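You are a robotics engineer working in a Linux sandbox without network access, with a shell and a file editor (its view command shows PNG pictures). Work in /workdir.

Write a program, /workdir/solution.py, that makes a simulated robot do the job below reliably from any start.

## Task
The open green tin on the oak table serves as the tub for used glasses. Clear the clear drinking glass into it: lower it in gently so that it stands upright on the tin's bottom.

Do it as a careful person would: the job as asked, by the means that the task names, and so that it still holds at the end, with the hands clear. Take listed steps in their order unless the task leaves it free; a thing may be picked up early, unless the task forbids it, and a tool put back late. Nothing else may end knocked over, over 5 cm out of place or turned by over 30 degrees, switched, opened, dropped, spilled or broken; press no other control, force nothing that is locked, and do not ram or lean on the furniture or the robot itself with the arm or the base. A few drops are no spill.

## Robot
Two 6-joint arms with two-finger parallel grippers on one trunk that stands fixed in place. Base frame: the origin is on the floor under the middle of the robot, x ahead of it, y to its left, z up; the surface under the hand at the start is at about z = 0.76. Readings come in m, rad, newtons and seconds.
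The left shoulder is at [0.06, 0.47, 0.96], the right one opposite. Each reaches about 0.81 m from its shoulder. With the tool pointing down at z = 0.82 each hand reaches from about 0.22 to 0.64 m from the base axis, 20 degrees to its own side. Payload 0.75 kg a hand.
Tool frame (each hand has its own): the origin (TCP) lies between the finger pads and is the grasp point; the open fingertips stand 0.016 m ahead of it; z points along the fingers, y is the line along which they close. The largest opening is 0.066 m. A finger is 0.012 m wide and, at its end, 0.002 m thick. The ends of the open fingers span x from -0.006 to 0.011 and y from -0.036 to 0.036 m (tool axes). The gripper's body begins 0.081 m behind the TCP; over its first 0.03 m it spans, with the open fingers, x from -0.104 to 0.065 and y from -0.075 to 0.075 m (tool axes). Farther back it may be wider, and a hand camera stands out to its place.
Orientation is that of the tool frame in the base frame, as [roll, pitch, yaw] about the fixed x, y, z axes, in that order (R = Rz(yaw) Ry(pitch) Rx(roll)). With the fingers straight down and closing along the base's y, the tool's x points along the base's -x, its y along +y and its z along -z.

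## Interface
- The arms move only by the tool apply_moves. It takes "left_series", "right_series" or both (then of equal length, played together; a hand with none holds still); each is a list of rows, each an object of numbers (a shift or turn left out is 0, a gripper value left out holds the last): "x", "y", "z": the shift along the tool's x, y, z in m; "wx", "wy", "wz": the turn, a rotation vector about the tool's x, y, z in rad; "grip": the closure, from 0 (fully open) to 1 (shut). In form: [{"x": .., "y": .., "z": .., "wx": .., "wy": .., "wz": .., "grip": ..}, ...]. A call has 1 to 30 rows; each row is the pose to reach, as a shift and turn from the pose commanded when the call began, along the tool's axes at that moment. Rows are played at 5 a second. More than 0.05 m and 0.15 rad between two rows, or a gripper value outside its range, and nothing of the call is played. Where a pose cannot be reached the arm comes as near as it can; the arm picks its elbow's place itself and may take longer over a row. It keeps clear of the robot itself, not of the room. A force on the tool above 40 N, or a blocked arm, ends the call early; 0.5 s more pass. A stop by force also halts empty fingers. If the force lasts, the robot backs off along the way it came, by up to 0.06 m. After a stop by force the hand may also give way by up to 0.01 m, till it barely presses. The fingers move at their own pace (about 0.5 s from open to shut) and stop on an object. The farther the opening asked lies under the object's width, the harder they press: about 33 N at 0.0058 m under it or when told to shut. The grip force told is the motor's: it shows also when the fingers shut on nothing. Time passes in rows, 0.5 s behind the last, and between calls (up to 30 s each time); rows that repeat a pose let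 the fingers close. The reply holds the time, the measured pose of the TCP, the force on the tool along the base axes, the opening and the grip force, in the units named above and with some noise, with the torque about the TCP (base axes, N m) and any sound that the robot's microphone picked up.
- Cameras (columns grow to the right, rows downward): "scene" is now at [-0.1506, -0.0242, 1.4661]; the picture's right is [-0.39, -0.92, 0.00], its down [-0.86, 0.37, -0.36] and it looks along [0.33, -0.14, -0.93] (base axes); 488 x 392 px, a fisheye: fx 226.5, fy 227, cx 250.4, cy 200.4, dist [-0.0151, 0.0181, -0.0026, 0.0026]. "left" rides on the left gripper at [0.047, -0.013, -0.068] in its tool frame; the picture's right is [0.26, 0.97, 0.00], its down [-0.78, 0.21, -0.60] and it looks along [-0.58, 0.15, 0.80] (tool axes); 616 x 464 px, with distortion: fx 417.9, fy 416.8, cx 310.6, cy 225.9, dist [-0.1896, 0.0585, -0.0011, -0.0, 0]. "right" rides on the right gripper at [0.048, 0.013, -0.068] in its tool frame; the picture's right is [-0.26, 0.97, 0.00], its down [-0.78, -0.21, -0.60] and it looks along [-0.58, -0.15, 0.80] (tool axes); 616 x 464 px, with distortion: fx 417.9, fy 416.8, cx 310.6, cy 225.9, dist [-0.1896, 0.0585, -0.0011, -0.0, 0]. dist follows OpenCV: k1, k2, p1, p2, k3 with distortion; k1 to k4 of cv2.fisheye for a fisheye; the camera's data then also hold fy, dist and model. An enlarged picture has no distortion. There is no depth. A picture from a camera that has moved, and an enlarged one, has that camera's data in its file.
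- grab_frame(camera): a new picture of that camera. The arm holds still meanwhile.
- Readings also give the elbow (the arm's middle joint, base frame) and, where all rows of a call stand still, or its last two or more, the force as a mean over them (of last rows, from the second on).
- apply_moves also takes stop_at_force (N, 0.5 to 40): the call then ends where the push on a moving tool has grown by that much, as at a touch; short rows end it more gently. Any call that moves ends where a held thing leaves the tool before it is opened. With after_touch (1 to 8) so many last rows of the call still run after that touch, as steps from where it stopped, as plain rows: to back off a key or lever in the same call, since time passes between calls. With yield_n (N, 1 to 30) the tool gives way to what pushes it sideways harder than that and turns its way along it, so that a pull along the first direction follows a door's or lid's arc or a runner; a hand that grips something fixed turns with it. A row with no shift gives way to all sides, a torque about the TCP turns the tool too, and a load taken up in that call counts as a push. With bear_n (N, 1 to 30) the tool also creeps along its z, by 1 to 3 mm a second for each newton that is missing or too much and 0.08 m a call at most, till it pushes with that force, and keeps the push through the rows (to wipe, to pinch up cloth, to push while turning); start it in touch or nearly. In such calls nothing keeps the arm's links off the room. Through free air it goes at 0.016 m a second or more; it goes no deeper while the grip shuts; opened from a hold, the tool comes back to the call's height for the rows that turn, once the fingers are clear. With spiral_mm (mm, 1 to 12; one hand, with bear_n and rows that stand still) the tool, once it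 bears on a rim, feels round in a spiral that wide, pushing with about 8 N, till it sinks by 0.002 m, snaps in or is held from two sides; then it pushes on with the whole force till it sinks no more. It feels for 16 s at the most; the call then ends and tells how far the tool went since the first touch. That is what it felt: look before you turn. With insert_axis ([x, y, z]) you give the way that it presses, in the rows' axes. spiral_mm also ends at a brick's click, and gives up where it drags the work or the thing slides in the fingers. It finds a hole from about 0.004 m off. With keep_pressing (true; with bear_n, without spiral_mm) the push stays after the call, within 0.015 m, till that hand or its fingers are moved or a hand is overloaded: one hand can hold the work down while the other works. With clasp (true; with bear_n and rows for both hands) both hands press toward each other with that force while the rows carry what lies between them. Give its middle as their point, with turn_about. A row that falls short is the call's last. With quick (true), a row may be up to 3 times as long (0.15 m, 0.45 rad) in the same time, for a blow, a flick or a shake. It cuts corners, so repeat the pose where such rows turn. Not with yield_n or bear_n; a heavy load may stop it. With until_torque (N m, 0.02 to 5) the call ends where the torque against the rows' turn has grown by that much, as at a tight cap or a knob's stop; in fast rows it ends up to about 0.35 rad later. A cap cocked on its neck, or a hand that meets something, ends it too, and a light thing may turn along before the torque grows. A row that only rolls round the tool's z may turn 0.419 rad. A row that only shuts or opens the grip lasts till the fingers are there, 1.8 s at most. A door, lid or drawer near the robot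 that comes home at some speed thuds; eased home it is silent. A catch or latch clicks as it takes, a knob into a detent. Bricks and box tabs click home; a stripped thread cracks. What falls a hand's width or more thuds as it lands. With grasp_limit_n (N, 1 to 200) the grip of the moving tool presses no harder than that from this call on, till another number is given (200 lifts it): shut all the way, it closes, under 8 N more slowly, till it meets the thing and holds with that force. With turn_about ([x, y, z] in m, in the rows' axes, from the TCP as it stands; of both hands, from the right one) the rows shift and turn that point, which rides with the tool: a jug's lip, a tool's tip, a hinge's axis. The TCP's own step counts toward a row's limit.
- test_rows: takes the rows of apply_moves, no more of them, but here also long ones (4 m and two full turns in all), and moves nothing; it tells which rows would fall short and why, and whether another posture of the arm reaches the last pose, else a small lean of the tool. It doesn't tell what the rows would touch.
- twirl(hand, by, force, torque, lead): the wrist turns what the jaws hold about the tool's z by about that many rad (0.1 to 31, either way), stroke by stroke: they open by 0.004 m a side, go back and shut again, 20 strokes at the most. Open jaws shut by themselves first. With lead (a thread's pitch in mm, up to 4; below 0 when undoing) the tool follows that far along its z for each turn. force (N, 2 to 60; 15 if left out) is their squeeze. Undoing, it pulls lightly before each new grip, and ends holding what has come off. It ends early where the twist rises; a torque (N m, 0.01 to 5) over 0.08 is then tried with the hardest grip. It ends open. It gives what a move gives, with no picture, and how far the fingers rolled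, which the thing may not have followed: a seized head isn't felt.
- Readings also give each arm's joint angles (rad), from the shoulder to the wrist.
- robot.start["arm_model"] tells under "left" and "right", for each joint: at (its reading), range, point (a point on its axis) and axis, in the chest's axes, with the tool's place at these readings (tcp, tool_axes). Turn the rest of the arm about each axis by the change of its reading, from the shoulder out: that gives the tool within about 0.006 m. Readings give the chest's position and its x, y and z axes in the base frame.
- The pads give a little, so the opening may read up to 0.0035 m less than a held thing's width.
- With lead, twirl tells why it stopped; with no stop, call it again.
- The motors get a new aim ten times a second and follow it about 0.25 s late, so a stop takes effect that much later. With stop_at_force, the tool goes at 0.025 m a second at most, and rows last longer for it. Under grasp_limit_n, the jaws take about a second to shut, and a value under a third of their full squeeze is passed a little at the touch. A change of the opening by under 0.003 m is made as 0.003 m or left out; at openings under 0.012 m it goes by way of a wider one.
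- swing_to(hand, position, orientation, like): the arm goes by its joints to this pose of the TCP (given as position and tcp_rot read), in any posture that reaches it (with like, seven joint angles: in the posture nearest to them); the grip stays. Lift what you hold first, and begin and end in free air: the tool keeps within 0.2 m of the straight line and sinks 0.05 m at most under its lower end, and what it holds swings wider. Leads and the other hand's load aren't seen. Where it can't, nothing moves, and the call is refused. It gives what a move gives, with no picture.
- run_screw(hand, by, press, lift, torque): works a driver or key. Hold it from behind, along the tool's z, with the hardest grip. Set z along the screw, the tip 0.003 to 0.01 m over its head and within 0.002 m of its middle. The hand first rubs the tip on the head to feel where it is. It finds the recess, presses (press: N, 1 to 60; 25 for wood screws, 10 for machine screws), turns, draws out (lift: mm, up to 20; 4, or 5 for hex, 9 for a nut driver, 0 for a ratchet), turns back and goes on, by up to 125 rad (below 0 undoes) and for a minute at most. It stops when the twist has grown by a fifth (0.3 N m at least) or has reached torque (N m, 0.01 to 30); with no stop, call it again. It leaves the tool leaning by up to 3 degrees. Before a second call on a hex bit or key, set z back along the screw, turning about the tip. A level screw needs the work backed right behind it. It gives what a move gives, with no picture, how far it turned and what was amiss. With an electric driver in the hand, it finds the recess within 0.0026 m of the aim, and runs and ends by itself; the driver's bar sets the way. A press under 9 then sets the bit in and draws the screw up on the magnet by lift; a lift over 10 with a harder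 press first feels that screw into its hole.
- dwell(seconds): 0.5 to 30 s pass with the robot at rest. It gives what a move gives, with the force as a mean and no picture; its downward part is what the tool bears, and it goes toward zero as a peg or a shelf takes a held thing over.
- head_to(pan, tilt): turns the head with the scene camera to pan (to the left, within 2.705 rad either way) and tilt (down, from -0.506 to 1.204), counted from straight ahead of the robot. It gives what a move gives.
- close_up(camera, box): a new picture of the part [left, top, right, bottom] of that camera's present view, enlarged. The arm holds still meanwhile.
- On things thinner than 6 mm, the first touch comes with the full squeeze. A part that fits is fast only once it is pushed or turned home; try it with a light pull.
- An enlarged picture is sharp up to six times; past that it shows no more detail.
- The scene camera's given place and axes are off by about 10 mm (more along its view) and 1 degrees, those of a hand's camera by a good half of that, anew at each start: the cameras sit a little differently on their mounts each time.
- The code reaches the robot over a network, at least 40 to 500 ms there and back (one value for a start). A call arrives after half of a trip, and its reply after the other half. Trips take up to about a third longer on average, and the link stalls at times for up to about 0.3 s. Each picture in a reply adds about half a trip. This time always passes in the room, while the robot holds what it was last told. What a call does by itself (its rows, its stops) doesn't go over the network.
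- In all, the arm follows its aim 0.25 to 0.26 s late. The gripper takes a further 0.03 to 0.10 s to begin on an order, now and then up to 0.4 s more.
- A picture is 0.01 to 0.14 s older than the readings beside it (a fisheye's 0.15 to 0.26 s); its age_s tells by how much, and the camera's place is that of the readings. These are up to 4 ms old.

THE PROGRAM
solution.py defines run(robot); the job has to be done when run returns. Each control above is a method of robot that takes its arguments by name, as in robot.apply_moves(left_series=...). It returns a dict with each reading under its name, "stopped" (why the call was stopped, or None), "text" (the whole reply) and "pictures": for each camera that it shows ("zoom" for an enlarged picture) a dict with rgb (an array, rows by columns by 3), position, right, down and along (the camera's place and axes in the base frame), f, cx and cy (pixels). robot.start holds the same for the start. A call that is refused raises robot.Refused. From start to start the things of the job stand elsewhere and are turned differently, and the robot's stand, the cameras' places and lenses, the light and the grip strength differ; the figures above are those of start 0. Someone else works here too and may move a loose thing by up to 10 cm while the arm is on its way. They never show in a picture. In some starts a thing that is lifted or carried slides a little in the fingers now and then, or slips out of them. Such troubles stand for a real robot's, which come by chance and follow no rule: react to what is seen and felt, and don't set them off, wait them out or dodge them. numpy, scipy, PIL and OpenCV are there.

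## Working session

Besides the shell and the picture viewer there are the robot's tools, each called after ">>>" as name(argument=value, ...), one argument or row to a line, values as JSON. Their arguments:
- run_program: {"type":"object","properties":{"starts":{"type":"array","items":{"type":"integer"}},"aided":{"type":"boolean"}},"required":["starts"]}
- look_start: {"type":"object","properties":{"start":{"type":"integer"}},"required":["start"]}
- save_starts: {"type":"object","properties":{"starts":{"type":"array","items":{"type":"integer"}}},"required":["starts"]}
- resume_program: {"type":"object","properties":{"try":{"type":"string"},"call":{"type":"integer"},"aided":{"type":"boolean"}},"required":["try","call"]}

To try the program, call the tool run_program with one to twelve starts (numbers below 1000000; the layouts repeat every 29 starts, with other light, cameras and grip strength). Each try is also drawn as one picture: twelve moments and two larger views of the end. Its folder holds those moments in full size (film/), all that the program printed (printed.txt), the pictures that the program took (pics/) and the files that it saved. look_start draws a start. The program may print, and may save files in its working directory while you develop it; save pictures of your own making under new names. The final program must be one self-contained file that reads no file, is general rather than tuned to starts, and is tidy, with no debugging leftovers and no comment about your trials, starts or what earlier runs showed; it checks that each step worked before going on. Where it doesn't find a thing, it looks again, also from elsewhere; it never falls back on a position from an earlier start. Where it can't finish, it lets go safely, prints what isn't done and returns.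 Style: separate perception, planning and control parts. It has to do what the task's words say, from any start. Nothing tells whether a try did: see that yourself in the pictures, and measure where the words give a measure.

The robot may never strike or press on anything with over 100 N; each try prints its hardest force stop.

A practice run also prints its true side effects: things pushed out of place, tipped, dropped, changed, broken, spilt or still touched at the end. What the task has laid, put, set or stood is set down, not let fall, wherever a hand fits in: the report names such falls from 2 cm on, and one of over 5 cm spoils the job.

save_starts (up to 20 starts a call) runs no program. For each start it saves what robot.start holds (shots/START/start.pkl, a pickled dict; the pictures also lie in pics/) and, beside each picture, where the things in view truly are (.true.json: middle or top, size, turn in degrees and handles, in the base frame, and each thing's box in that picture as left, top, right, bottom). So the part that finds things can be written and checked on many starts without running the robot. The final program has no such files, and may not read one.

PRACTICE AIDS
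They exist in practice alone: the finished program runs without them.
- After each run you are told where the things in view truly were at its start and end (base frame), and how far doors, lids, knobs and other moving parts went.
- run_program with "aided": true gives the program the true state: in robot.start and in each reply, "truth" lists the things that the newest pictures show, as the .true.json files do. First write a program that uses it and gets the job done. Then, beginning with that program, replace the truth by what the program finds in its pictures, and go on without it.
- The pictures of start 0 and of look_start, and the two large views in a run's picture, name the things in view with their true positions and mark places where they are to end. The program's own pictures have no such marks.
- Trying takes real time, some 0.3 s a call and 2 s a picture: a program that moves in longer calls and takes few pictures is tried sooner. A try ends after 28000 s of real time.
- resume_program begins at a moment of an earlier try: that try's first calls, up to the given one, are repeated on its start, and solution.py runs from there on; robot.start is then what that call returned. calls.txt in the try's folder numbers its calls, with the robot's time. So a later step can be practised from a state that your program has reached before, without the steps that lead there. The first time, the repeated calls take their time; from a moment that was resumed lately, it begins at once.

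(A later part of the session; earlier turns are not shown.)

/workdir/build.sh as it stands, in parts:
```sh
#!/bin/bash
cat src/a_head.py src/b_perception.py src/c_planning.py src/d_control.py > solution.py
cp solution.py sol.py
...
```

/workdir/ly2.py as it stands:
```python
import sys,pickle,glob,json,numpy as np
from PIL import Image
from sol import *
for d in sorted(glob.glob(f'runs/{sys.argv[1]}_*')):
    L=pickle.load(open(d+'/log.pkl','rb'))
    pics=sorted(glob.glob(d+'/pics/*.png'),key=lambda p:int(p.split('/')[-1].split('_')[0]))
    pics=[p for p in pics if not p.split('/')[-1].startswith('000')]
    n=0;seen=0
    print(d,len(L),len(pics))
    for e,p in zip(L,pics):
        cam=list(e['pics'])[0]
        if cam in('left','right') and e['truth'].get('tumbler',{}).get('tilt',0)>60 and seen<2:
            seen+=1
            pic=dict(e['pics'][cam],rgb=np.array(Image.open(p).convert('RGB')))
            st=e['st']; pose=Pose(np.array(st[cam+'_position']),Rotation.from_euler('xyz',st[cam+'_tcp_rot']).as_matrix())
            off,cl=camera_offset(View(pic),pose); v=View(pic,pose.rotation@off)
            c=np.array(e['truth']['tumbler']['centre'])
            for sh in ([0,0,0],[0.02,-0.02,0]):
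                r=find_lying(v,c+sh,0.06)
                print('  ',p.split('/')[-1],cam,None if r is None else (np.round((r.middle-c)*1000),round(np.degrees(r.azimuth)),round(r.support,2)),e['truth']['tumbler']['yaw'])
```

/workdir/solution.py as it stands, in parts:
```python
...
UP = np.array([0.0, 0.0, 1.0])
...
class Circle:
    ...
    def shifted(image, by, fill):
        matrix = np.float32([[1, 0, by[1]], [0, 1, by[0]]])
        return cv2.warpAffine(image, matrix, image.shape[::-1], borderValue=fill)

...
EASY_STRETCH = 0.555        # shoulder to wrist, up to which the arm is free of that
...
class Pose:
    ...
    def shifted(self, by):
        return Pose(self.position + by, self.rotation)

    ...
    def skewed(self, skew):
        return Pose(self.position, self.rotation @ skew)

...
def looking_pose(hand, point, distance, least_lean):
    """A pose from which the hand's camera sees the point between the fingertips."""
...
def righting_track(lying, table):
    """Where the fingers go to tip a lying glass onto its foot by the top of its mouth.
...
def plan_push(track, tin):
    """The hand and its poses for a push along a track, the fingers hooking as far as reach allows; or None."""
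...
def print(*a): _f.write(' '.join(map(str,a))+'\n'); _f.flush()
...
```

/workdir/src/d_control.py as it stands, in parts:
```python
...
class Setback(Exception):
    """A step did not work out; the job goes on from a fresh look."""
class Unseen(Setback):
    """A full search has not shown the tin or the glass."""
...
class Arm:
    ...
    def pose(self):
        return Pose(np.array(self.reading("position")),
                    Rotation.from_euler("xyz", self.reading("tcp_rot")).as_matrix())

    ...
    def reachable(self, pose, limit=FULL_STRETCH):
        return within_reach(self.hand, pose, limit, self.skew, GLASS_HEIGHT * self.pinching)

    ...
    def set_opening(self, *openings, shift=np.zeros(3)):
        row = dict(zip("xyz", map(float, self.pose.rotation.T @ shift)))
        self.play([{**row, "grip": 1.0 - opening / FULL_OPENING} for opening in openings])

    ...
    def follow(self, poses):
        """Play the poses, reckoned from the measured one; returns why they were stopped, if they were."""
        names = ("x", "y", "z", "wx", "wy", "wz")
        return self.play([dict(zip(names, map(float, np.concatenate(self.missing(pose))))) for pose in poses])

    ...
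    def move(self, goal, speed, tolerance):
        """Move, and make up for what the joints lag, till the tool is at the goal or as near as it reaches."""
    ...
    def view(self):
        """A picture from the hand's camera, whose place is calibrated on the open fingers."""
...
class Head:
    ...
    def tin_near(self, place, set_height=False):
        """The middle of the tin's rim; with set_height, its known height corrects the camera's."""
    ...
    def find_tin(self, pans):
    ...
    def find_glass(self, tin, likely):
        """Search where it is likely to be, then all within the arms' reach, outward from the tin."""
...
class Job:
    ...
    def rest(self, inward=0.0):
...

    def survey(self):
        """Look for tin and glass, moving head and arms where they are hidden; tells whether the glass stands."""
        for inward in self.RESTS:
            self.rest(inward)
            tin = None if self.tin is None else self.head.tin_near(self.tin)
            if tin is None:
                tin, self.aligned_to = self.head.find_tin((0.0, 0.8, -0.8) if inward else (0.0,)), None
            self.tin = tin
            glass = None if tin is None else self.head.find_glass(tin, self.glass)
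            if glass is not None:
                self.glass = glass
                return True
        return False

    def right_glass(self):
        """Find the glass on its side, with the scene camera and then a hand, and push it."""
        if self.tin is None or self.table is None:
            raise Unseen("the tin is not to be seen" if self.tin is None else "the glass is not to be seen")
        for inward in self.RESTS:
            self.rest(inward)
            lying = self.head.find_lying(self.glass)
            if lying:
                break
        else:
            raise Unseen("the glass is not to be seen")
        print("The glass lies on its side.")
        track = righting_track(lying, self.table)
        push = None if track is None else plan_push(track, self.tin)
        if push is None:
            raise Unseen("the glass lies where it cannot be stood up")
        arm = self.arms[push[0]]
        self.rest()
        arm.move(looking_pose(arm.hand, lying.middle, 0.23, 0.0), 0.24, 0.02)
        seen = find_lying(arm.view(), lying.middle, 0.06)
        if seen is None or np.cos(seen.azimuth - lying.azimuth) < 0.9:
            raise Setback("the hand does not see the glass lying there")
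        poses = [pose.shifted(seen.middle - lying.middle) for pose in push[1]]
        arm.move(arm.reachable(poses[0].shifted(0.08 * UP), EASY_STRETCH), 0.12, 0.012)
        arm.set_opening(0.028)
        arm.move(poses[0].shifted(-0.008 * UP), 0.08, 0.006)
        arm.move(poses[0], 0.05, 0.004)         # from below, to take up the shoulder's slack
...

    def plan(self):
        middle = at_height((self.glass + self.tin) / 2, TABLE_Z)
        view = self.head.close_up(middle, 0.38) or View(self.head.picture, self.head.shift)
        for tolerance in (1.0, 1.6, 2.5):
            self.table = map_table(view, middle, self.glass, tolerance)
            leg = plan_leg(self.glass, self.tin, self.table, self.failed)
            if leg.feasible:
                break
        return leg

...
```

>>> run_program(
  starts=[0,2,9,10,11,12,14,15,16,24],
  aided=true,
)

```text
start 0: the program ran to its end; ended at 478 s after 369 calls; force stops 0; side effects: none; picture: runs/030_start0/film.png
truly, at the start (base frame, m): tumbler middle [0.324, -0.087, 0.806], turned 30.0 degrees; games tin middle [0.419, 0.112, 0.802], turned -92.0 degrees; remote power key middle [0.506, 0.272, 0.784], slid to -0.0 (shut 0.0, open 0.002); remote louder key middle [0.54, 0.27, 0.784], slid to -0.0 (shut 0.0, open 0.002); remote channel key middle [0.54, 0.29, 0.784], slid to -0.0 (shut 0.0, open 0.002); remote quieter key middle [0.564, 0.27, 0.784], slid to -0.0 (shut 0.0, open 0.002); remote mute key middle [0.564, 0.29, 0.784], slid to -0.0 (shut 0.0, open 0.002); television remote middle [0.575, 0.28, 0.772], turned 180.0 degrees; left table drawer middle [0.46, 0.3, 0.65], slid to 0.0 (shut 0.0, open 0.33); sponge middle [0.65, 0.4, 0.776]; lid middle [0.42, 0.55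, 0.777], turned 90.0 degrees
truly, at the end (base frame, m): tumbler middle [0.417, 0.087, 0.81], turned 4.0 degrees; games tin middle [0.419, 0.112, 0.802], turned -92.0 degrees; lid middle [0.42, 0.55, 0.777], turned 90.0 degrees; teaspoon middle [0.546, -0.44, 0.767], turned 170.0 degrees; mug middle [0.556, -0.56, 0.807], turned -120.0 degrees; remote power key middle [0.506, 0.272, 0.784], slid to -0.0 (shut 0.0, open 0.002); remote channel key middle [0.54, 0.29, 0.784], slid to -0.0 (shut 0.0, open 0.002)
truly, parts that move: remote power key slides from 0 (shut) to 2 (open) mm: -0 at the start, -0 to -0 on the way, -0 at the end; remote louder key slides from 0 (shut) to 2 (open) mm: -0 at the start, -0 to -0 on the way, -0 at the end; remote channel key slides from 0 (shut) to 2 (open) mm: -0 at the start, -0 to -0 on the way, -0 at the end; remote quieter key slides from 0 (shut) to 2 (open) mm: -0 at the start, -0 to -0 on the way, -0 at the end; remote mute key slides from 0 (shut) to 2 (open) mm: -0 at the start, -0 to -0 on the way, -0 at the end; left table drawer slides from 0 (shut) to 330 (open) mm: 0 at the start, 0 to 0 on the way, 0 at the end; right table drawer slides from 0 (shut) to 330 (open) mm: 0 at the start, 0 to 0 on the way, 0 at the end; spray trigger turns from 0 (shut) to 20 (open) degrees: -0 at the start, -0 to -0 on the way, -0 at the end

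start 2: the program ran to its end; ended at 139 s after 130 calls; force stops 1, the hardest at 40 N; side effects: none; picture: runs/030_start2/film.png
truly, at the start (base frame, m): tumbler middle [0.705, -0.156, 0.806], turned 67.0 degrees; games tin middle [0.683, 0.189, 0.802], turned 144.0 degrees
truly, at the end (base frame, m): tumbler middle [0.665, 0.196, 0.81], turned 77.0 degrees; games tin middle [0.683, 0.189, 0.802], turned 144.0 degrees
truly, parts that move: right table drawer slides from 0 (shut) to 330 (open) mm: 0 at the start, 0 to 0 on the way, 0 at the end; remote power key slides from 0 (shut) to 2 (open) mm: -0 at the start, -0 to -0 on the way, -0 at the end; remote louder key slides from 0 (shut) to 2 (open) mm: -0 at the start, -0 to -0 on the way, -0 at the end; remote channel key slides from 0 (shut) to 2 (open) mm: -0 at the start, -0 to -0 on the way, -0 at the end; remote quieter key slides from 0 (shut) to 2 (open) mm: -0 at the start, -0 to -0 on the way, -0 at the end; remote mute key slides from 0 (shut) to 2 (open) mm: -0 at the start, -0 to -0 on the way, -0 at the end; left table drawer slides from 0 (shut) to 330 (open) mm: 0 at the start, 0 to 0 on the way, 0 at the end

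start 9: the program ran to its end; ended at 228 s after 229 calls; force stops 0; side effects: none; picture: runs/030_start9/film.png
truly, at the start (base frame, m): tumbler middle [0.439, -0.094, 0.806], turned 50.0 degrees; games tin middle [0.459, 0.149, 0.802], turned -103.0 degrees; remote power key middle [0.55, 0.42, 0.784], slid to -0.0 (shut 0.0, open 0.002); remote louder key middle [0.584, 0.418, 0.784], slid to -0.0 (shut 0.0, open 0.002); remote channel key middle [0.584, 0.438, 0.784], slid to -0.0 (shut 0.0, open 0.002); remote quieter key middle [0.608, 0.418, 0.784], slid to -0.0 (shut 0.0, open 0.002); remote mute key middle [0.608, 0.438, 0.784], slid to -0.0 (shut 0.0, open 0.002); television remote middle [0.619, 0.428, 0.772], turned 180.0 degrees; sponge middle [0.6, 0.5, 0.776]
truly, at the end (base frame, m): tumbler middle [0.454, 0.134, 0.81], turned 10.0 degrees; games tin middle [0.458, 0.15, 0.802], turned -103.0 degrees; lid middle [0.37, 0.65, 0.777], turned 90.0 degrees; remote power key middle [0.55, 0.42, 0.784], slid to -0.0 (shut 0.0, open 0.002); remote channel key middle [0.584, 0.438, 0.784], slid to -0.0 (shut 0.0, open 0.002); remote louder key middle [0.584, 0.418, 0.784], slid to -0.0 (shut 0.0, open 0.002); mug middle [0.6, -0.572, 0.807], turned -70.0 degrees
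truly, parts that move: remote power key slides from 0 (shut) to 2 (open) mm: -0 at the start, -0 to -0 on the way, -0 at the end; remote louder key slides from 0 (shut) to 2 (open) mm: -0 at the start, -0 to -0 on the way, -0 at the end; remote channel key slides from 0 (shut) to 2 (open) mm: -0 at the start, -0 to -0 on the way, -0 at the end; remote quieter key slides from 0 (shut) to 2 (open) mm: -0 at the start, -0 to -0 on the way, -0 at the end; remote mute key slides from 0 (shut) to 2 (open) mm: -0 at the start, -0 to -0 on the way, -0 at the end; right table drawer slides from 0 (shut) to 330 (open) mm: 0 at the start, 0 to 0 on the way, 0 at the end; spray trigger turns from 0 (shut) to 20 (open) degrees: -0 at the start, -0 to -0 on the way, -0 at the end

start 10: the program ran to its end; ended at 252 s after 186 calls; force stops 0; side effects: none; picture: runs/030_start10/film.png
truly, at the start (base frame, m): tumbler middle [0.299, -0.15, 0.806], turned 57.0 degrees; games tin middle [0.425, 0.091, 0.802], turned 40.0 degrees; remote louder key middle [0.523, 0.32, 0.784], slid to -0.0 (shut 0.0, open 0.002); remote channel key middle [0.523, 0.34, 0.784], slid to -0.0 (shut 0.0, open 0.002); remote quieter key middle [0.547, 0.32, 0.784], slid to -0.0 (shut 0.0, open 0.002); remote mute key middle [0.547, 0.34, 0.784], slid to -0.0 (shut 0.0, open 0.002); television remote middle [0.558, 0.33, 0.772], turned 180.0 degrees
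truly, at the end (base frame, m): tumbler middle [0.424, 0.091, 0.81], turned 67.0 degrees; games tin middle [0.425, 0.091, 0.802], turned 40.0 degrees; lid middle [0.37, 0.6, 0.777], turned 90.0 degrees; mug middle [0.539, -0.51, 0.807], turned -120.0 degrees; remote power key middle [0.489, 0.322, 0.784], slid to -0.0 (shut 0.0, open 0.002); teaspoon middle [0.529, -0.39, 0.767], turned 170.0 degrees; remote channel key middle [0.523, 0.34, 0.784], slid to -0.0 (shut 0.0, open 0.002); remote louder key middle [0.523, 0.32, 0.784], slid to -0.0 (shut 0.0, open 0.002); remote mute key middle [0.547, 0.34, 0.784], slid to -0.0 (shut 0.0, open 0.002); mug middle [0.539, -0.67, 0.807], turned -70.0 degrees; remote quieter key middle [0.547, 0.32, 0.784], slid to -0.0 (shut 0.0, open 0.002)
truly, parts that move: remote louder key slides from 0 (shut) to 2 (open) mm: -0 at the start, -0 to -0 on the way, -0 at the end; remote channel key slides from 0 (shut) to 2 (open) mm: -0 at the start, -0 to -0 on the way, -0 at the end; remote quieter key slides from 0 (shut) to 2 (open) mm: -0 at the start, -0 to -0 on the way, -0 at the end; remote mute key slides from 0 (shut) to 2 (open) mm: -0 at the start, -0 to -0 on the way, -0 at the end; remote power key slides from 0 (shut) to 2 (open) mm: -0 at the start, -0 to -0 on the way, -0 at the end; right table drawer slides from 0 (shut) to 330 (open) mm: 0 at the start, 0 to 0 on the way, 0 at the end; spray trigger turns from 0 (shut) to 20 (open) degrees: -0 at the start, -0 to -0 on the way, -0 at the end

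start 11: the program ran to its end; ended at 281 s after 205 calls; force stops 0; side effects: none; picture: runs/030_start11/film.png
truly, at the start (base frame, m): tumbler middle [0.447, -0.094, 0.806], turned -1.0 degrees; games tin middle [0.338, 0.098, 0.802], turned 40.0 degrees; teaspoon middle [0.513, -0.34, 0.767], turned 170.0 degrees; remote power key middle [0.473, 0.372, 0.784], slid to -0.0 (shut 0.0, open 0.002); remote louder key middle [0.507, 0.37, 0.784], slid to -0.0 (shut 0.0, open 0.002); remote channel key middle [0.507, 0.39, 0.784], slid to -0.0 (shut 0.0, open 0.002); remote quieter key middle [0.531, 0.37, 0.784], slid to -0.0 (shut 0.0, open 0.002); remote mute key middle [0.531, 0.39, 0.784], slid to -0.0 (shut 0.0, open 0.002); television remote middle [0.542, 0.38, 0.772], turned 180.0 degrees; mug middle [0.523, -0.46, 0.807], turned -120.0 degrees
truly, at the end (base frame, m): tumbler middle [0.315, 0.097, 0.81], turned -14.0 degrees; games tin middle [0.338, 0.098, 0.802], turned 40.0 degrees; remote power key middle [0.473, 0.372, 0.784], slid to -0.0 (shut 0.0, open 0.002); lid middle [0.37, 0.65, 0.777], turned 90.0 degrees; mug middle [0.523, -0.46, 0.807], turned -120.0 degrees; remote channel key middle [0.507, 0.39, 0.784], slid to -0.0 (shut 0.0, open 0.002); remote louder key middle [0.507, 0.37, 0.784], slid to -0.0 (shut 0.0, open 0.002); mug middle [0.523, -0.62, 0.807], turned -70.0 degrees; remote mute key middle [0.531, 0.39, 0.784], slid to -0.0 (shut 0.0, open 0.002); remote quieter key middle [0.531, 0.37, 0.784], slid to -0.0 (shut 0.0, open 0.002); teaspoon middle [0.513, -0.34, 0.767], turned 170.0 degrees; television remote middle [0.542, 0.38, 0.772], turned 180.0 degrees
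truly, parts that move: remote power key slides from 0 (shut) to 2 (open) mm: -0 at the start, -0 to -0 on the way, -0 at the end; remote louder key slides from 0 (shut) to 2 (open) mm: -0 at the start, -0 to -0 on the way, -0 at the end; remote channel key slides from 0 (shut) to 2 (open) mm: -0 at the start, -0 to -0 on the way, -0 at the end; remote quieter key slides from 0 (shut) to 2 (open) mm: -0 at the start, -0 to -0 on the way, -0 at the end; remote mute key slides from 0 (shut) to 2 (open) mm: -0 at the start, -0 to -0 on the way, -0 at the end; left table drawer slides from 0 (shut) to 330 (open) mm: 0 at the start, 0 to 0 on the way, 0 at the end

start 12: the program ran to its end; ended at 228 s after 193 calls; force stops 0; side effects: none; picture: runs/030_start12/film.png
truly, at the start (base frame, m): tumbler middle [0.275, -0.166, 0.806], turned -100.0 degrees; games tin middle [0.38, 0.084, 0.802], turned 139.0 degrees; remote power key middle [0.483, 0.272, 0.784], slid to -0.0 (shut 0.0, open 0.002); remote louder key middle [0.517, 0.27, 0.784], slid to -0.0 (shut 0.0, open 0.002); remote channel key middle [0.517, 0.29, 0.784], slid to -0.0 (shut 0.0, open 0.002); remote quieter key middle [0.541, 0.27, 0.784], slid to -0.0 (shut 0.0, open 0.002); remote mute key middle [0.541, 0.29, 0.784], slid to -0.0 (shut 0.0, open 0.002); television remote middle [0.552, 0.28, 0.772], turned 180.0 degrees; teaspoon middle [0.523, -0.44, 0.767], turned 170.0 degrees
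truly, at the end (base frame, m): tumbler middle [0.381, 0.078, 0.81], turned -60.0 degrees; games tin middle [0.38, 0.08, 0.802], turned 138.0 degrees; lid middle [0.37, 0.55, 0.777], turned 90.0 degrees; mug middle [0.533, -0.56, 0.807], turned -120.0 degrees; teaspoon middle [0.523, -0.44, 0.767], turned 170.0 degrees; remote power key middle [0.483, 0.272, 0.784], slid to -0.0 (shut 0.0, open 0.002); remote channel key middle [0.517, 0.29, 0.784], slid to -0.0 (shut 0.0, open 0.002); remote louder key middle [0.517, 0.27, 0.784], slid to -0.0 (shut 0.0, open 0.002); remote mute key middle [0.541, 0.29, 0.784], slid to -0.0 (shut 0.0, open 0.002)
truly, parts that move: remote power key slides from 0 (shut) to 2 (open) mm: -0 at the start, -0 to -0 on the way, -0 at the end; remote louder key slides from 0 (shut) to 2 (open) mm: -0 at the start, -0 to -0 on the way, -0 at the end; remote channel key slides from 0 (shut) to 2 (open) mm: -0 at the start, -0 to -0 on the way, -0 at the end; remote quieter key slides from 0 (shut) to 2 (open) mm: -0 at the start, -0 to -0 on the way, -0 at the end; remote mute key slides from 0 (shut) to 2 (open) mm: -0 at the start, -0 to -0 on the way, -0 at the end; spray trigger turns from 0 (shut) to 20 (open) degrees: -0 at the start, -0 to -0 on the way, -0 at the end

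start 14: the program ran to its end; ended at 306 s after 237 calls; force stops 0; side effects: none; picture: runs/030_start14/film.png
truly, at the start (base frame, m): tumbler middle [0.656, -0.142, 0.806], turned 3.0 degrees; games tin middle [0.681, 0.235, 0.802], turned -137.0 degrees
truly, at the end (base frame, m): tumbler middle [0.656, 0.229, 0.81], turned 68.0 degrees; games tin middle [0.681, 0.235, 0.802], turned -137.0 degrees
truly, parts that move: remote power key slides from 0 (shut) to 2 (open) mm: -0 at the start, -0 to -0 on the way, -0 at the end; right table drawer slides from 0 (shut) to 330 (open) mm: 0 at the start, 0 to 0 on the way, 0 at the end; remote louder key slides from 0 (shut) to 2 (open) mm: -0 at the start, -0 to -0 on the way, -0 at the end; remote channel key slides from 0 (shut) to 2 (open) mm: -0 at the start, -0 to -0 on the way, -0 at the end; remote quieter key slides from 0 (shut) to 2 (open) mm: -0 at the start, -0 to -0 on the way, -0 at the end; left table drawer slides from 0 (shut) to 330 (open) mm: 0 at the start, 0 to 0 on the way, 0 at the end; remote mute key slides from 0 (shut) to 2 (open) mm: -0 at the start, -0 to -0 on the way, -0 at the end

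start 15: the program ran to its end; ended at 151 s after 131 calls; force stops 0; side effects: none; picture: runs/030_start15/film.png
truly, at the start (base frame, m): tumbler middle [0.675, -0.151, 0.806], turned 40.0 degrees; games tin middle [0.681, 0.223, 0.802], turned 129.0 degrees
truly, at the end (base frame, m): tumbler middle [0.659, 0.238, 0.81], turned 38.0 degrees; games tin middle [0.681, 0.223, 0.802], turned 129.0 degrees
truly, parts that move: remote power key slides from 0 (shut) to 2 (open) mm: -0 at the start, -0 to -0 on the way, -0 at the end; right table drawer slides from 0 (shut) to 330 (open) mm: 0 at the start, 0 to 0 on the way, 0 at the end; remote louder key slides from 0 (shut) to 2 (open) mm: -0 at the start, -0 to -0 on the way, -0 at the end; remote quieter key slides from 0 (shut) to 2 (open) mm: -0 at the start, -0 to -0 on the way, -0 at the end; remote channel key slides from 0 (shut) to 2 (open) mm: -0 at the start, -0 to -0 on the way, -0 at the end; remote mute key slides from 0 (shut) to 2 (open) mm: -0 at the start, -0 to -0 on the way, -0 at the end; left table drawer slides from 0 (shut) to 330 (open) mm: 0 at the start, 0 to 0 on the way, 0 at the end

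start 16: the program ran to its end; ended at 238 s after 206 calls; force stops 0; side effects: none; picture: runs/030_start16/film.png
truly, at the start (base frame, m): tumbler middle [0.455, -0.692, 0.806], turned -149.0 degrees; games tin middle [0.621, -0.446, 0.802], turned 47.0 degrees
truly, at the end (base frame, m): tumbler middle [0.623, -0.43, 0.81], turned -147.0 degrees; games tin middle [0.621, -0.446, 0.802], turned 47.0 degrees
truly, parts that move: remote louder key slides from 0 (shut) to 2 (open) mm: -0 at the start, -0 to -0 on the way, -0 at the end; remote quieter key slides from 0 (shut) to 2 (open) mm: -0 at the start, -0 to -0 on the way, -0 at the end; remote mute key slides from 0 (shut) to 2 (open) mm: -0 at the start, -0 to -0 on the way, -0 at the end; left table drawer slides from 0 (shut) to 330 (open) mm: 0 at the start, 0 to 0 on the way, 0 at the end; right table drawer slides from 0 (shut) to 330 (open) mm: 0 at the start, 0 to 0 on the way, 0 at the end; remote channel key slides from 0 (shut) to 2 (open) mm: -0 at the start, -0 to -0 on the way, -0 at the end

start 24: the program ran to its end; ended at 158 s after 182 calls; force stops 0; side effects: none; picture: runs/030_start24/film.png
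truly, at the start (base frame, m): tumbler middle [0.641, 0.344, 0.806], turned 49.0 degrees; games tin middle [0.542, 0.641, 0.802], turned -97.0 degrees
truly, at the end (base frame, m): tumbler middle [0.73, 0.31, 0.798], turned 61.0 degrees; games tin middle [0.542, 0.641, 0.802], turned -97.0 degrees
truly, parts that move: remote power key slides from 0 (shut) to 2 (open) mm: -0 at the start, -0 to -0 on the way, -0 at the end; remote louder key slides from 0 (shut) to 2 (open) mm: -0 at the start, -0 to -0 on the way, -0 at the end; remote channel key slides from 0 (shut) to 2 (open) mm: -0 at the start, -0 to -0 on the way, -0 at the end; remote quieter key slides from 0 (shut) to 2 (open) mm: -0 at the start, -0 to -0 on the way, -0 at the end; remote mute key slides from 0 (shut) to 2 (open) mm: -0 at the start, -0 to -0 on the way, -0 at the end; right table drawer slides from 0 (shut) to 330 (open) mm: 0 at the start, 0 to 0 on the way, 0 at the end
```

```bash
cd /workdir && for s in 0 2 9 10 11 12 14 15 16 24; do echo "== $s"; grep harness runs/030_start$s/out.txt; sed -n '/KNOCKED/,$p' runs/030_start$s/out.txt | grep -E "KNOCKED|lying|Setback|pushed|Done|Not done|fmax|STOPPED" | cut -c1-170 | head -24; done
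```

```text
== 0
KNOCKED [ 0.408 -0.166  0.798] 87 35.0
  lying (array([ 403, -185,  798]), 309, np.float64(0.67)) truth [0.408, -0.166, 0.798] 35.0
Setback: the hand does not see the glass lying there.
  lying (array([ 403, -185,  798]), 309, np.float64(0.67)) truth [0.408, -0.166, 0.798] 35.0
Setback: the hand does not see the glass lying there.
  lying (array([ 403, -185,  798]), 309, np.float64(0.67)) truth [0.408, -0.166, 0.798] 35.0
pushed t 392.3
Done: the glass stands upright in the tin.
fmax 27 END [0.417, 0.087, 0.81] 0 [0.419, 0.112, 0.802]
== 2
KNOCKED [ 0.705 -0.156  0.806] 0 67.0
Setback: the glass is no longer where it was seen.
  STOPPED apply_moves stopped in row 5 (right hand): the force on the tool passed its limit at 40 N (the readings are from after the stop); the commanded pose is now the 
Done: the glass stands upright in the tin.
fmax 37 END [0.665, 0.196, 0.81] 0 [0.683, 0.189, 0.802]
== 9
KNOCKED [ 0.386 -0.185  0.798] 87 -40.0
  lying (array([ 385, -194,  798]), 225, np.float64(0.66)) truth [0.386, -0.185, 0.798] -40.0
pushed t 116.9
Done: the glass stands upright in the tin.
fmax 28 END [0.454, 0.134, 0.81] 0 [0.458, 0.15, 0.802]
== 10
KNOCKED [ 0.398 -0.135  0.798] 87 92.0
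  lying (array([ 399, -130,  798]), 6, np.float64(0.68)) truth [0.398, -0.135, 0.798] 92.0
pushed t 171.6
Done: the glass stands upright in the tin.
fmax 33 END [0.424, 0.091, 0.81] 0 [0.425, 0.091, 0.802]
== 11
KNOCKED [ 0.461 -0.191  0.798] 87 7.0
  lying (array([ 449, -182,  798]), 277, np.float64(0.65)) truth [0.461, -0.191, 0.798] 7.0
pushed t 190.1
Done: the glass stands upright in the tin.
fmax 35 END [0.315, 0.097, 0.81] 0 [0.338, 0.098, 0.802]
== 12
KNOCKED [ 0.392 -0.18   0.798] 87 -75.0
  lying (array([ 407, -203,  798]), 11, np.float64(0.7)) truth [0.392, -0.18, 0.798] -75.0
pushed t 151.4
Done: the glass stands upright in the tin.
fmax 31 END [0.381, 0.078, 0.81] 0 [0.38, 0.08, 0.802]
== 14
KNOCKED [ 0.588 -0.066  0.797] 87 33.0
  lying (array([588, -61, 798]), 128, np.float64(0.76)) truth [0.588, -0.066, 0.797] 33.0
pushed t 170.3
Done: the glass stands upright in the tin.
fmax 38 END [0.656, 0.229, 0.81] 0 [0.681, 0.235, 0.802]
== 15
KNOCKED [ 0.675 -0.151  0.806] 0 40.0
Setback: the glass is no longer where it was seen.
Done: the glass stands upright in the tin.
fmax 33 END [0.659, 0.238, 0.81] 0 [0.681, 0.223, 0.802]
== 16
KNOCKED [ 0.321 -0.651  0.798] 87 -99.0
  lying (array([ 319, -641,  798]), 176, np.float64(0.78)) truth [0.321, -0.651, 0.798] -99.0
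pushed t 174.5
Done: the glass stands upright in the tin.
fmax 27 END [0.623, -0.43, 0.81] 0 [0.621, -0.446, 0.802]
== 24
KNOCKED [0.73  0.31  0.798] 87 61.0
Setback: the tin is not to be seen.
Setback: the tin is not to be seen.
Not done: the glass was not lowered to stand in the tin (the tin is not to be seen).
fmax 25 END [0.73, 0.31, 0.798] 87 [0.542, 0.641, 0.802]
```

```bash
cd /workdir && python3 ly2.py 030; cat runs/030_start24/out.txt | cut -c1-200; grep -B6 -A3 STOP runs/030_start2/moves.txt; ls runs/030_start0/pics | grep -E "right.png|left.png"
```

```text
runs/030_start0 277 277
   144_right.png right None 35.0
   144_right.png right None 35.0
   245_right.png right None 35.0
   245_right.png right None 35.0
runs/030_start10 114 114
   146_right.png right (array([ 5., -6.,  0.]), 9, np.float64(0.63)) 92.0
   146_right.png right (array([ 6., -6.,  0.]), 9, np.float64(0.63)) 92.0
runs/030_start11 126 126
   160_right.png right (array([ 6., -1.,  0.]), 283, np.float64(0.49)) 7.0
   160_right.png right (array([ 6., -1.,  0.]), 283, np.float64(0.49)) 7.0
runs/030_start12 118 118
   146_right.png right (array([-3., -7.,  0.]), 4, np.float64(0.6)) -75.0
   146_right.png right (array([-3., -7.,  0.]), 4, np.float64(0.6)) -75.0
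runs/030_start14 128 128
   151_right.png right (array([-10.,  -7.,   1.]), 131, np.float64(0.44)) 33.0
   151_right.png right (array([-10.,  -7.,   1.]), 131, np.float64(0.44)) 33.0
runs/030_start15 45 45
runs/030_start16 113 113
   171_right.png right (array([ 8., -3.,  0.]), 176, np.float64(0.77)) -99.0
   171_right.png right (array([ 8., -3.,  0.]), 176, np.float64(0.78)) -99.0
runs/030_start2 45 45
runs/030_start24 130 130
runs/030_start9 122 122
   138_right.png right (array([ -7., -12.,   0.]), 225, np.float64(0.64)) -40.0
   138_right.png right (array([ -7., -12.,   0.]), 225, np.float64(0.64)) -40.0
survey t 6.3 glass [643 327 852] err [  2 -17   0] tin [546 629 845] err [  4 -12   0] tilt 0
plan left 5.0 1 None left
  locate [541 643 844] err [-1  2 -1] skew [ 0.8 -0.3 -0.3] off [-4  9 -2] 0.95
align shift [-6 13  9] tin err [-1  2  0]
survey t 12.0 glass [637 341 852] err [-4 -3  0] tin [540 642 845] err [-2  1  0] tilt 0
plan left 0.0 1 None left
KNOCKED [0.73  0.31  0.798] 87 61.0
  tin_near err None
  tin_near err None
  tin_near err None
  tin_near err None
  tin_near err None
  tin_near err None
  tin_near err None
  tin_near err None
survey: no upright glass t 90.3 [0.73, 0.31, 0.798] 87
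Setback: the tin is not to be seen.
  truth {'name': 'tumbler', 'centre': [0.73, 0.31, 0.798], 'size': [0.08, 0.078, 0.092], 'yaw': 61.0, 'tilt': 87, 'foot_top_z': [0.741, 0.854]}
  tin_near err None
  tin_near err None
  tin_near err None
  tin_near err None
  tin_near err None
  tin_near err None
  tin_near err None
  tin_near err None
  tin_near err None
survey: no upright glass t 156.8 [0.73, 0.31, 0.798] 87
Setback: the tin is not to be seen.
  truth {'name': 'tumbler', 'centre': [0.73, 0.31, 0.798], 'size': [0.08, 0.078, 0.092], 'yaw': 61.0, 'tilt': 87, 'foot_top_z': [0.741, 0.854]}
Not done: the glass was not lowered to stand in the tin (the tin is not to be seen).
fmax 25 END [0.73, 0.31, 0.798] 87 [0.542, 0.641, 0.802]
2.4 left survey str 0.406 cmd r -73 z 19 pos [ 284  470 1099] Fr 12.9 Fz 7.4 |F| 15.0 Fb -6.7 gap 0.066 gf 0.1 
4.6 right survey str 0.406 cmd r -70 z 73 pos [ 283 -469 1099] Fr 9.3 Fz 2.5 |F| 9.7 Fb -6.4 gap 0.066 gf 0.0 
11.0 left align_head str 0.490 cmd r 252 z 4 pos [ 499  261 1026] Fr -18.0 Fz -5.6 |F| 18.8 Fb 4.5 gap 0.066 gf 0.0 
14.2 left survey str 0.408 cmd r -227 z 156 pos [ 289  469 1096] Fr 12.8 Fz 6.1 |F| 14.3 Fb -7.0 gap 0.066 gf 0.0 
20.0 right pick str 0.539 cmd r 367 z 17 pos [ 600 -179  940] Fr -24.0 Fz -3.0 |F| 24.2 Fb 4.0 gap 0.066 gf 0.0 
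22.5 right locate str 0.587 cmd r 79 z -39 pos [ 684 -159  891] Fr -35.6 Fz -2.3 |F| 35.7 Fb 3.2 gap 0.066 gf 0.1 
24.6 right survey str 0.587 cmd r 2 z 101 pos [ 687 -160  913] Fr -4.5 Fz 3.0 |F| 5.4 Fb 3.8 gap 0.066 gf 0.0 STOP
26.2 right survey str 0.589 cmd r -1 z 78 pos [ 688 -157  953] Fr -5.5 Fz -9.3 |F| 10.8 Fb -7.7 gap 0.066 gf 0.1 
27.4 right survey str 0.593 cmd r 1 z 39 pos [ 691 -156  992] Fr -4.2 Fz -10.2 |F| 11.0 Fb -8.5 gap 0.066 gf 0.1 
31.4 right survey str 0.395 cmd r -296 z 398 pos [ 277 -473 1104] Fr 10.8 Fz 8.2 |F| 13.7 Fb -5.3 gap 0.066 gf 0.1 
000_left.png
000_right.png
013_left.png
144_right.png
245_right.png
343_right.png
361_left.png
365_left.png
371_left.png
373_left.png
377_left.png
382_left.png
401_left.png
405_left.png
```

```bash
cd /workdir && cat sheet.py; python3 sheet.py runs/030_start0 144 245 343; cp view/a.png view/b.png; ls runs/030_start24/pics | grep scene.png | tr '\n' ' '; cut -c1-90 runs/030_start24/calls.txt | sed -n 28,100p | awk '{print $1,$2,$3,$4,$5,$6}' | uniq -f3 | head -50
```

```text
import sys,cv2,numpy as np,glob
d=sys.argv[1]; pats=sys.argv[2:]
fs=[]
for p in pats: fs+=sorted(glob.glob(f'{d}/pics/{p}*.png'))
ims=[]
for f in fs:
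    i=cv2.imread(f); s=min(400/i.shape[1],320/i.shape[0]); i=cv2.resize(i,None,fx=s,fy=s,interpolation=cv2.INTER_AREA)
    i=cv2.copyMakeBorder(i,0,320-i.shape[0],0,400-i.shape[1],0); cv2.putText(i,f.split('/')[-1][:-4],(3,16),0,.55,(0,255,255),2); ims.append(i)
while len(ims)%4: ims.append(np.zeros((320,400,3),np.uint8))
cv2.imwrite('view/a.png',np.vstack([np.hstack(ims[k:k+4]) for k in range(0,len(ims),4)]))
000_scene.png 004_scene.png 006_scene.png 018_scene.png 019_scene.png 036_scene.png 037_scene.png 088_scene.png 090_scene.png 093_scene.png 096_scene.png 099_scene.png 101_scene.png 104_scene.png 107_scene.png 110_scene.png 112_scene.png 114_scene.png 119_scene.png 121_scene.png 169_scene.png 171_scene.png 174_scene.png 177_scene.png 180_scene.png 182_scene.png 185_scene.png 188_scene.png 191_scene.png 193_scene.png 196_scene.png 198_scene.png 28 29.7 s apply_moves  
31 37.5 s dwell  
32 37.6 s grab_frame  
34 38.1 s close_up  
53 48.3 s apply_moves  
55 50.5 s close_up  
74 64.1 s apply_moves  
76 69.5 s close_up  
77 71.3 s head_to  
78 71.5 s grab_frame  
79 73.6 s head_to  
80 73.8 s grab_frame  
81 74.0 s close_up  
82 75.8 s head_to  
83 75.9 s grab_frame  
84 76.1 s close_up  
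85 77.7 s head_to  
86 77.8 s grab_frame  
87 78.0 s close_up  
88 79.6 s head_to  
89 79.8 s grab_frame  
90 81.4 s head_to  
91 81.5 s grab_frame  
92 81.8 s close_up  
93 83.2 s head_to  
94 83.4 s grab_frame  
95 83.6 s close_up  
96 85.1 s head_to  
97 85.2 s grab_frame  
98 85.5 s close_up  
99 87.8 s head_to  
100 88.0 s grab_frame  
```

View /workdir/view/b.png

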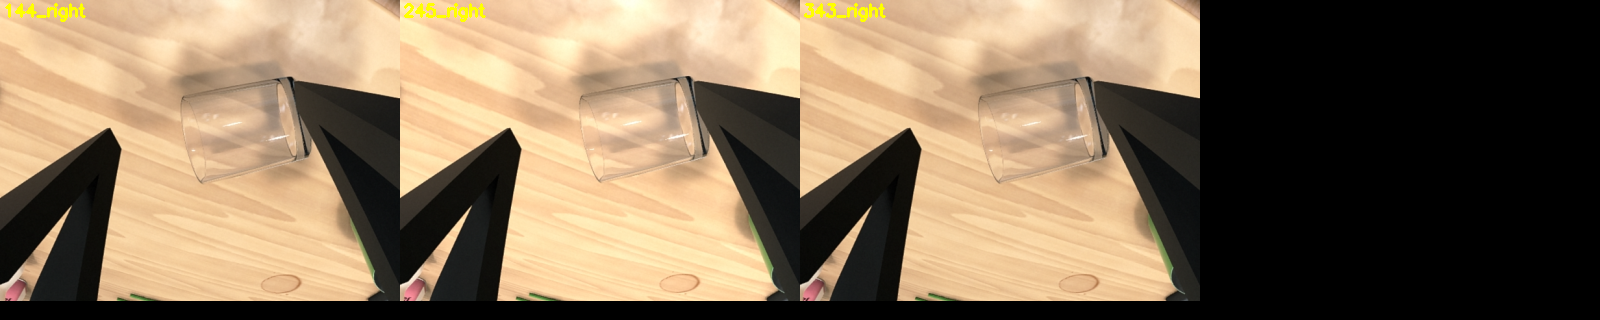

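View /workdir/runs/030_start24/film.png

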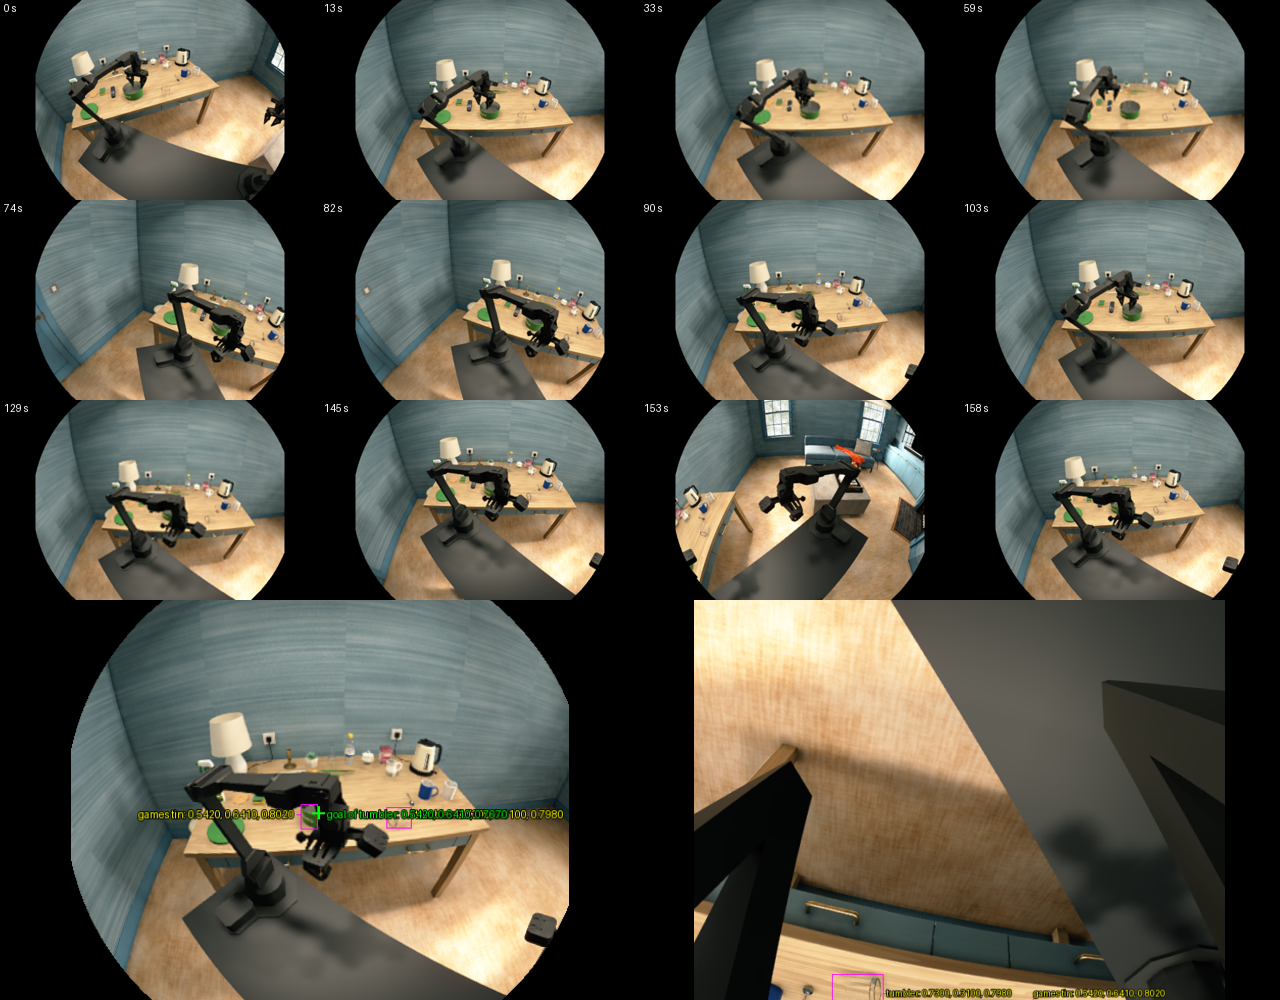

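```bash
cd /workdir && python3 - <<'E'
p='src/d_control.py'; s=open(p).read()
old=s[s.index("    def survey(self):"):s.index("    def plan(self):")]
new='''    def survey(self):
        """Look for tin and glass, moving head and arms where they are hidden; tells whether the glass stands."""
        tin_seen = False
        for inward in self.RESTS:
            self.rest(inward)
            tin = None if self.tin is None else self.head.tin_near(self.tin)
            if tin is None and not tin_seen:
                self.tin = tin = self.head.find_tin((0.0, 0.8, -0.8) if inward else (0.0,))
                self.aligned_to = None
            if tin is None:
                continue
            self.tin, tin_seen = tin, True
            glass = self.head.find_glass(tin, self.glass)
            if glass is not None:
                self.glass = glass
                return True
        if not tin_seen:
            raise Unseen("the tin is not to be seen")
        return False

    def find_lying(self):
        """The glass on its side, round the place where it last stood."""
        for inward in self.RESTS if self.table else ():
            self.rest(inward)
            lying = self.head.find_lying(self.glass)
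            if lying:
                return lying
        raise Unseen("the glass is not to be seen")

    def see_lying(self, arm, expected):
        """The middle of the lying glass, as the hand sees it."""
        for distance in (0.24, 0.32):
            arm.move(looking_pose(arm.hand, expected.middle, distance, 0.0), 0.24, 0.02)
            seen = find_lying(arm.view(), expected.middle, 0.06)
            if seen and np.cos(seen.azimuth - expected.azimuth) > 0.9:
                return seen.middle
        raise Setback("the hand does not see the glass lying there")

    def right_glass(self):
        """Push the glass from its side onto its foot; the next survey shows whether that worked."""
        lying = self.find_lying()
        print("The glass lies on its side.")
        track = righting_track(lying, self.table)
        push = None if track is None else plan_push(track, self.tin)
        if push is None:
            raise Unseen("the glass lies where it cannot be stood up")
        self.rest()
        arm = self.arms[push[0]]
        correction = self.see_lying(arm, lying) - lying.middle
        poses = [pose.shifted(correction) for pose in push[1]]
        arm.move(arm.reachable(poses[0].shifted(0.08 * UP), EASY_STRETCH), 0.12, 0.012)
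        arm.set_opening(0.028)
        arm.move(poses[0].shifted(-0.008 * UP), 0.08, 0.006)
        arm.move(poses[0], 0.05, 0.004)         # from below, to take up the shoulder's slack
        arm.follow([pose.skewed(arm.skew) for pose in poses[1:]])
        self.glass, self.last_try = lying.middle, None

'''
s=s.replace(old,new); open(p,'w').write(s)
E
./build.sh dev && cat exp6.py >> solution.py && python3 -m py_compile solution.py
```

```text
built
```

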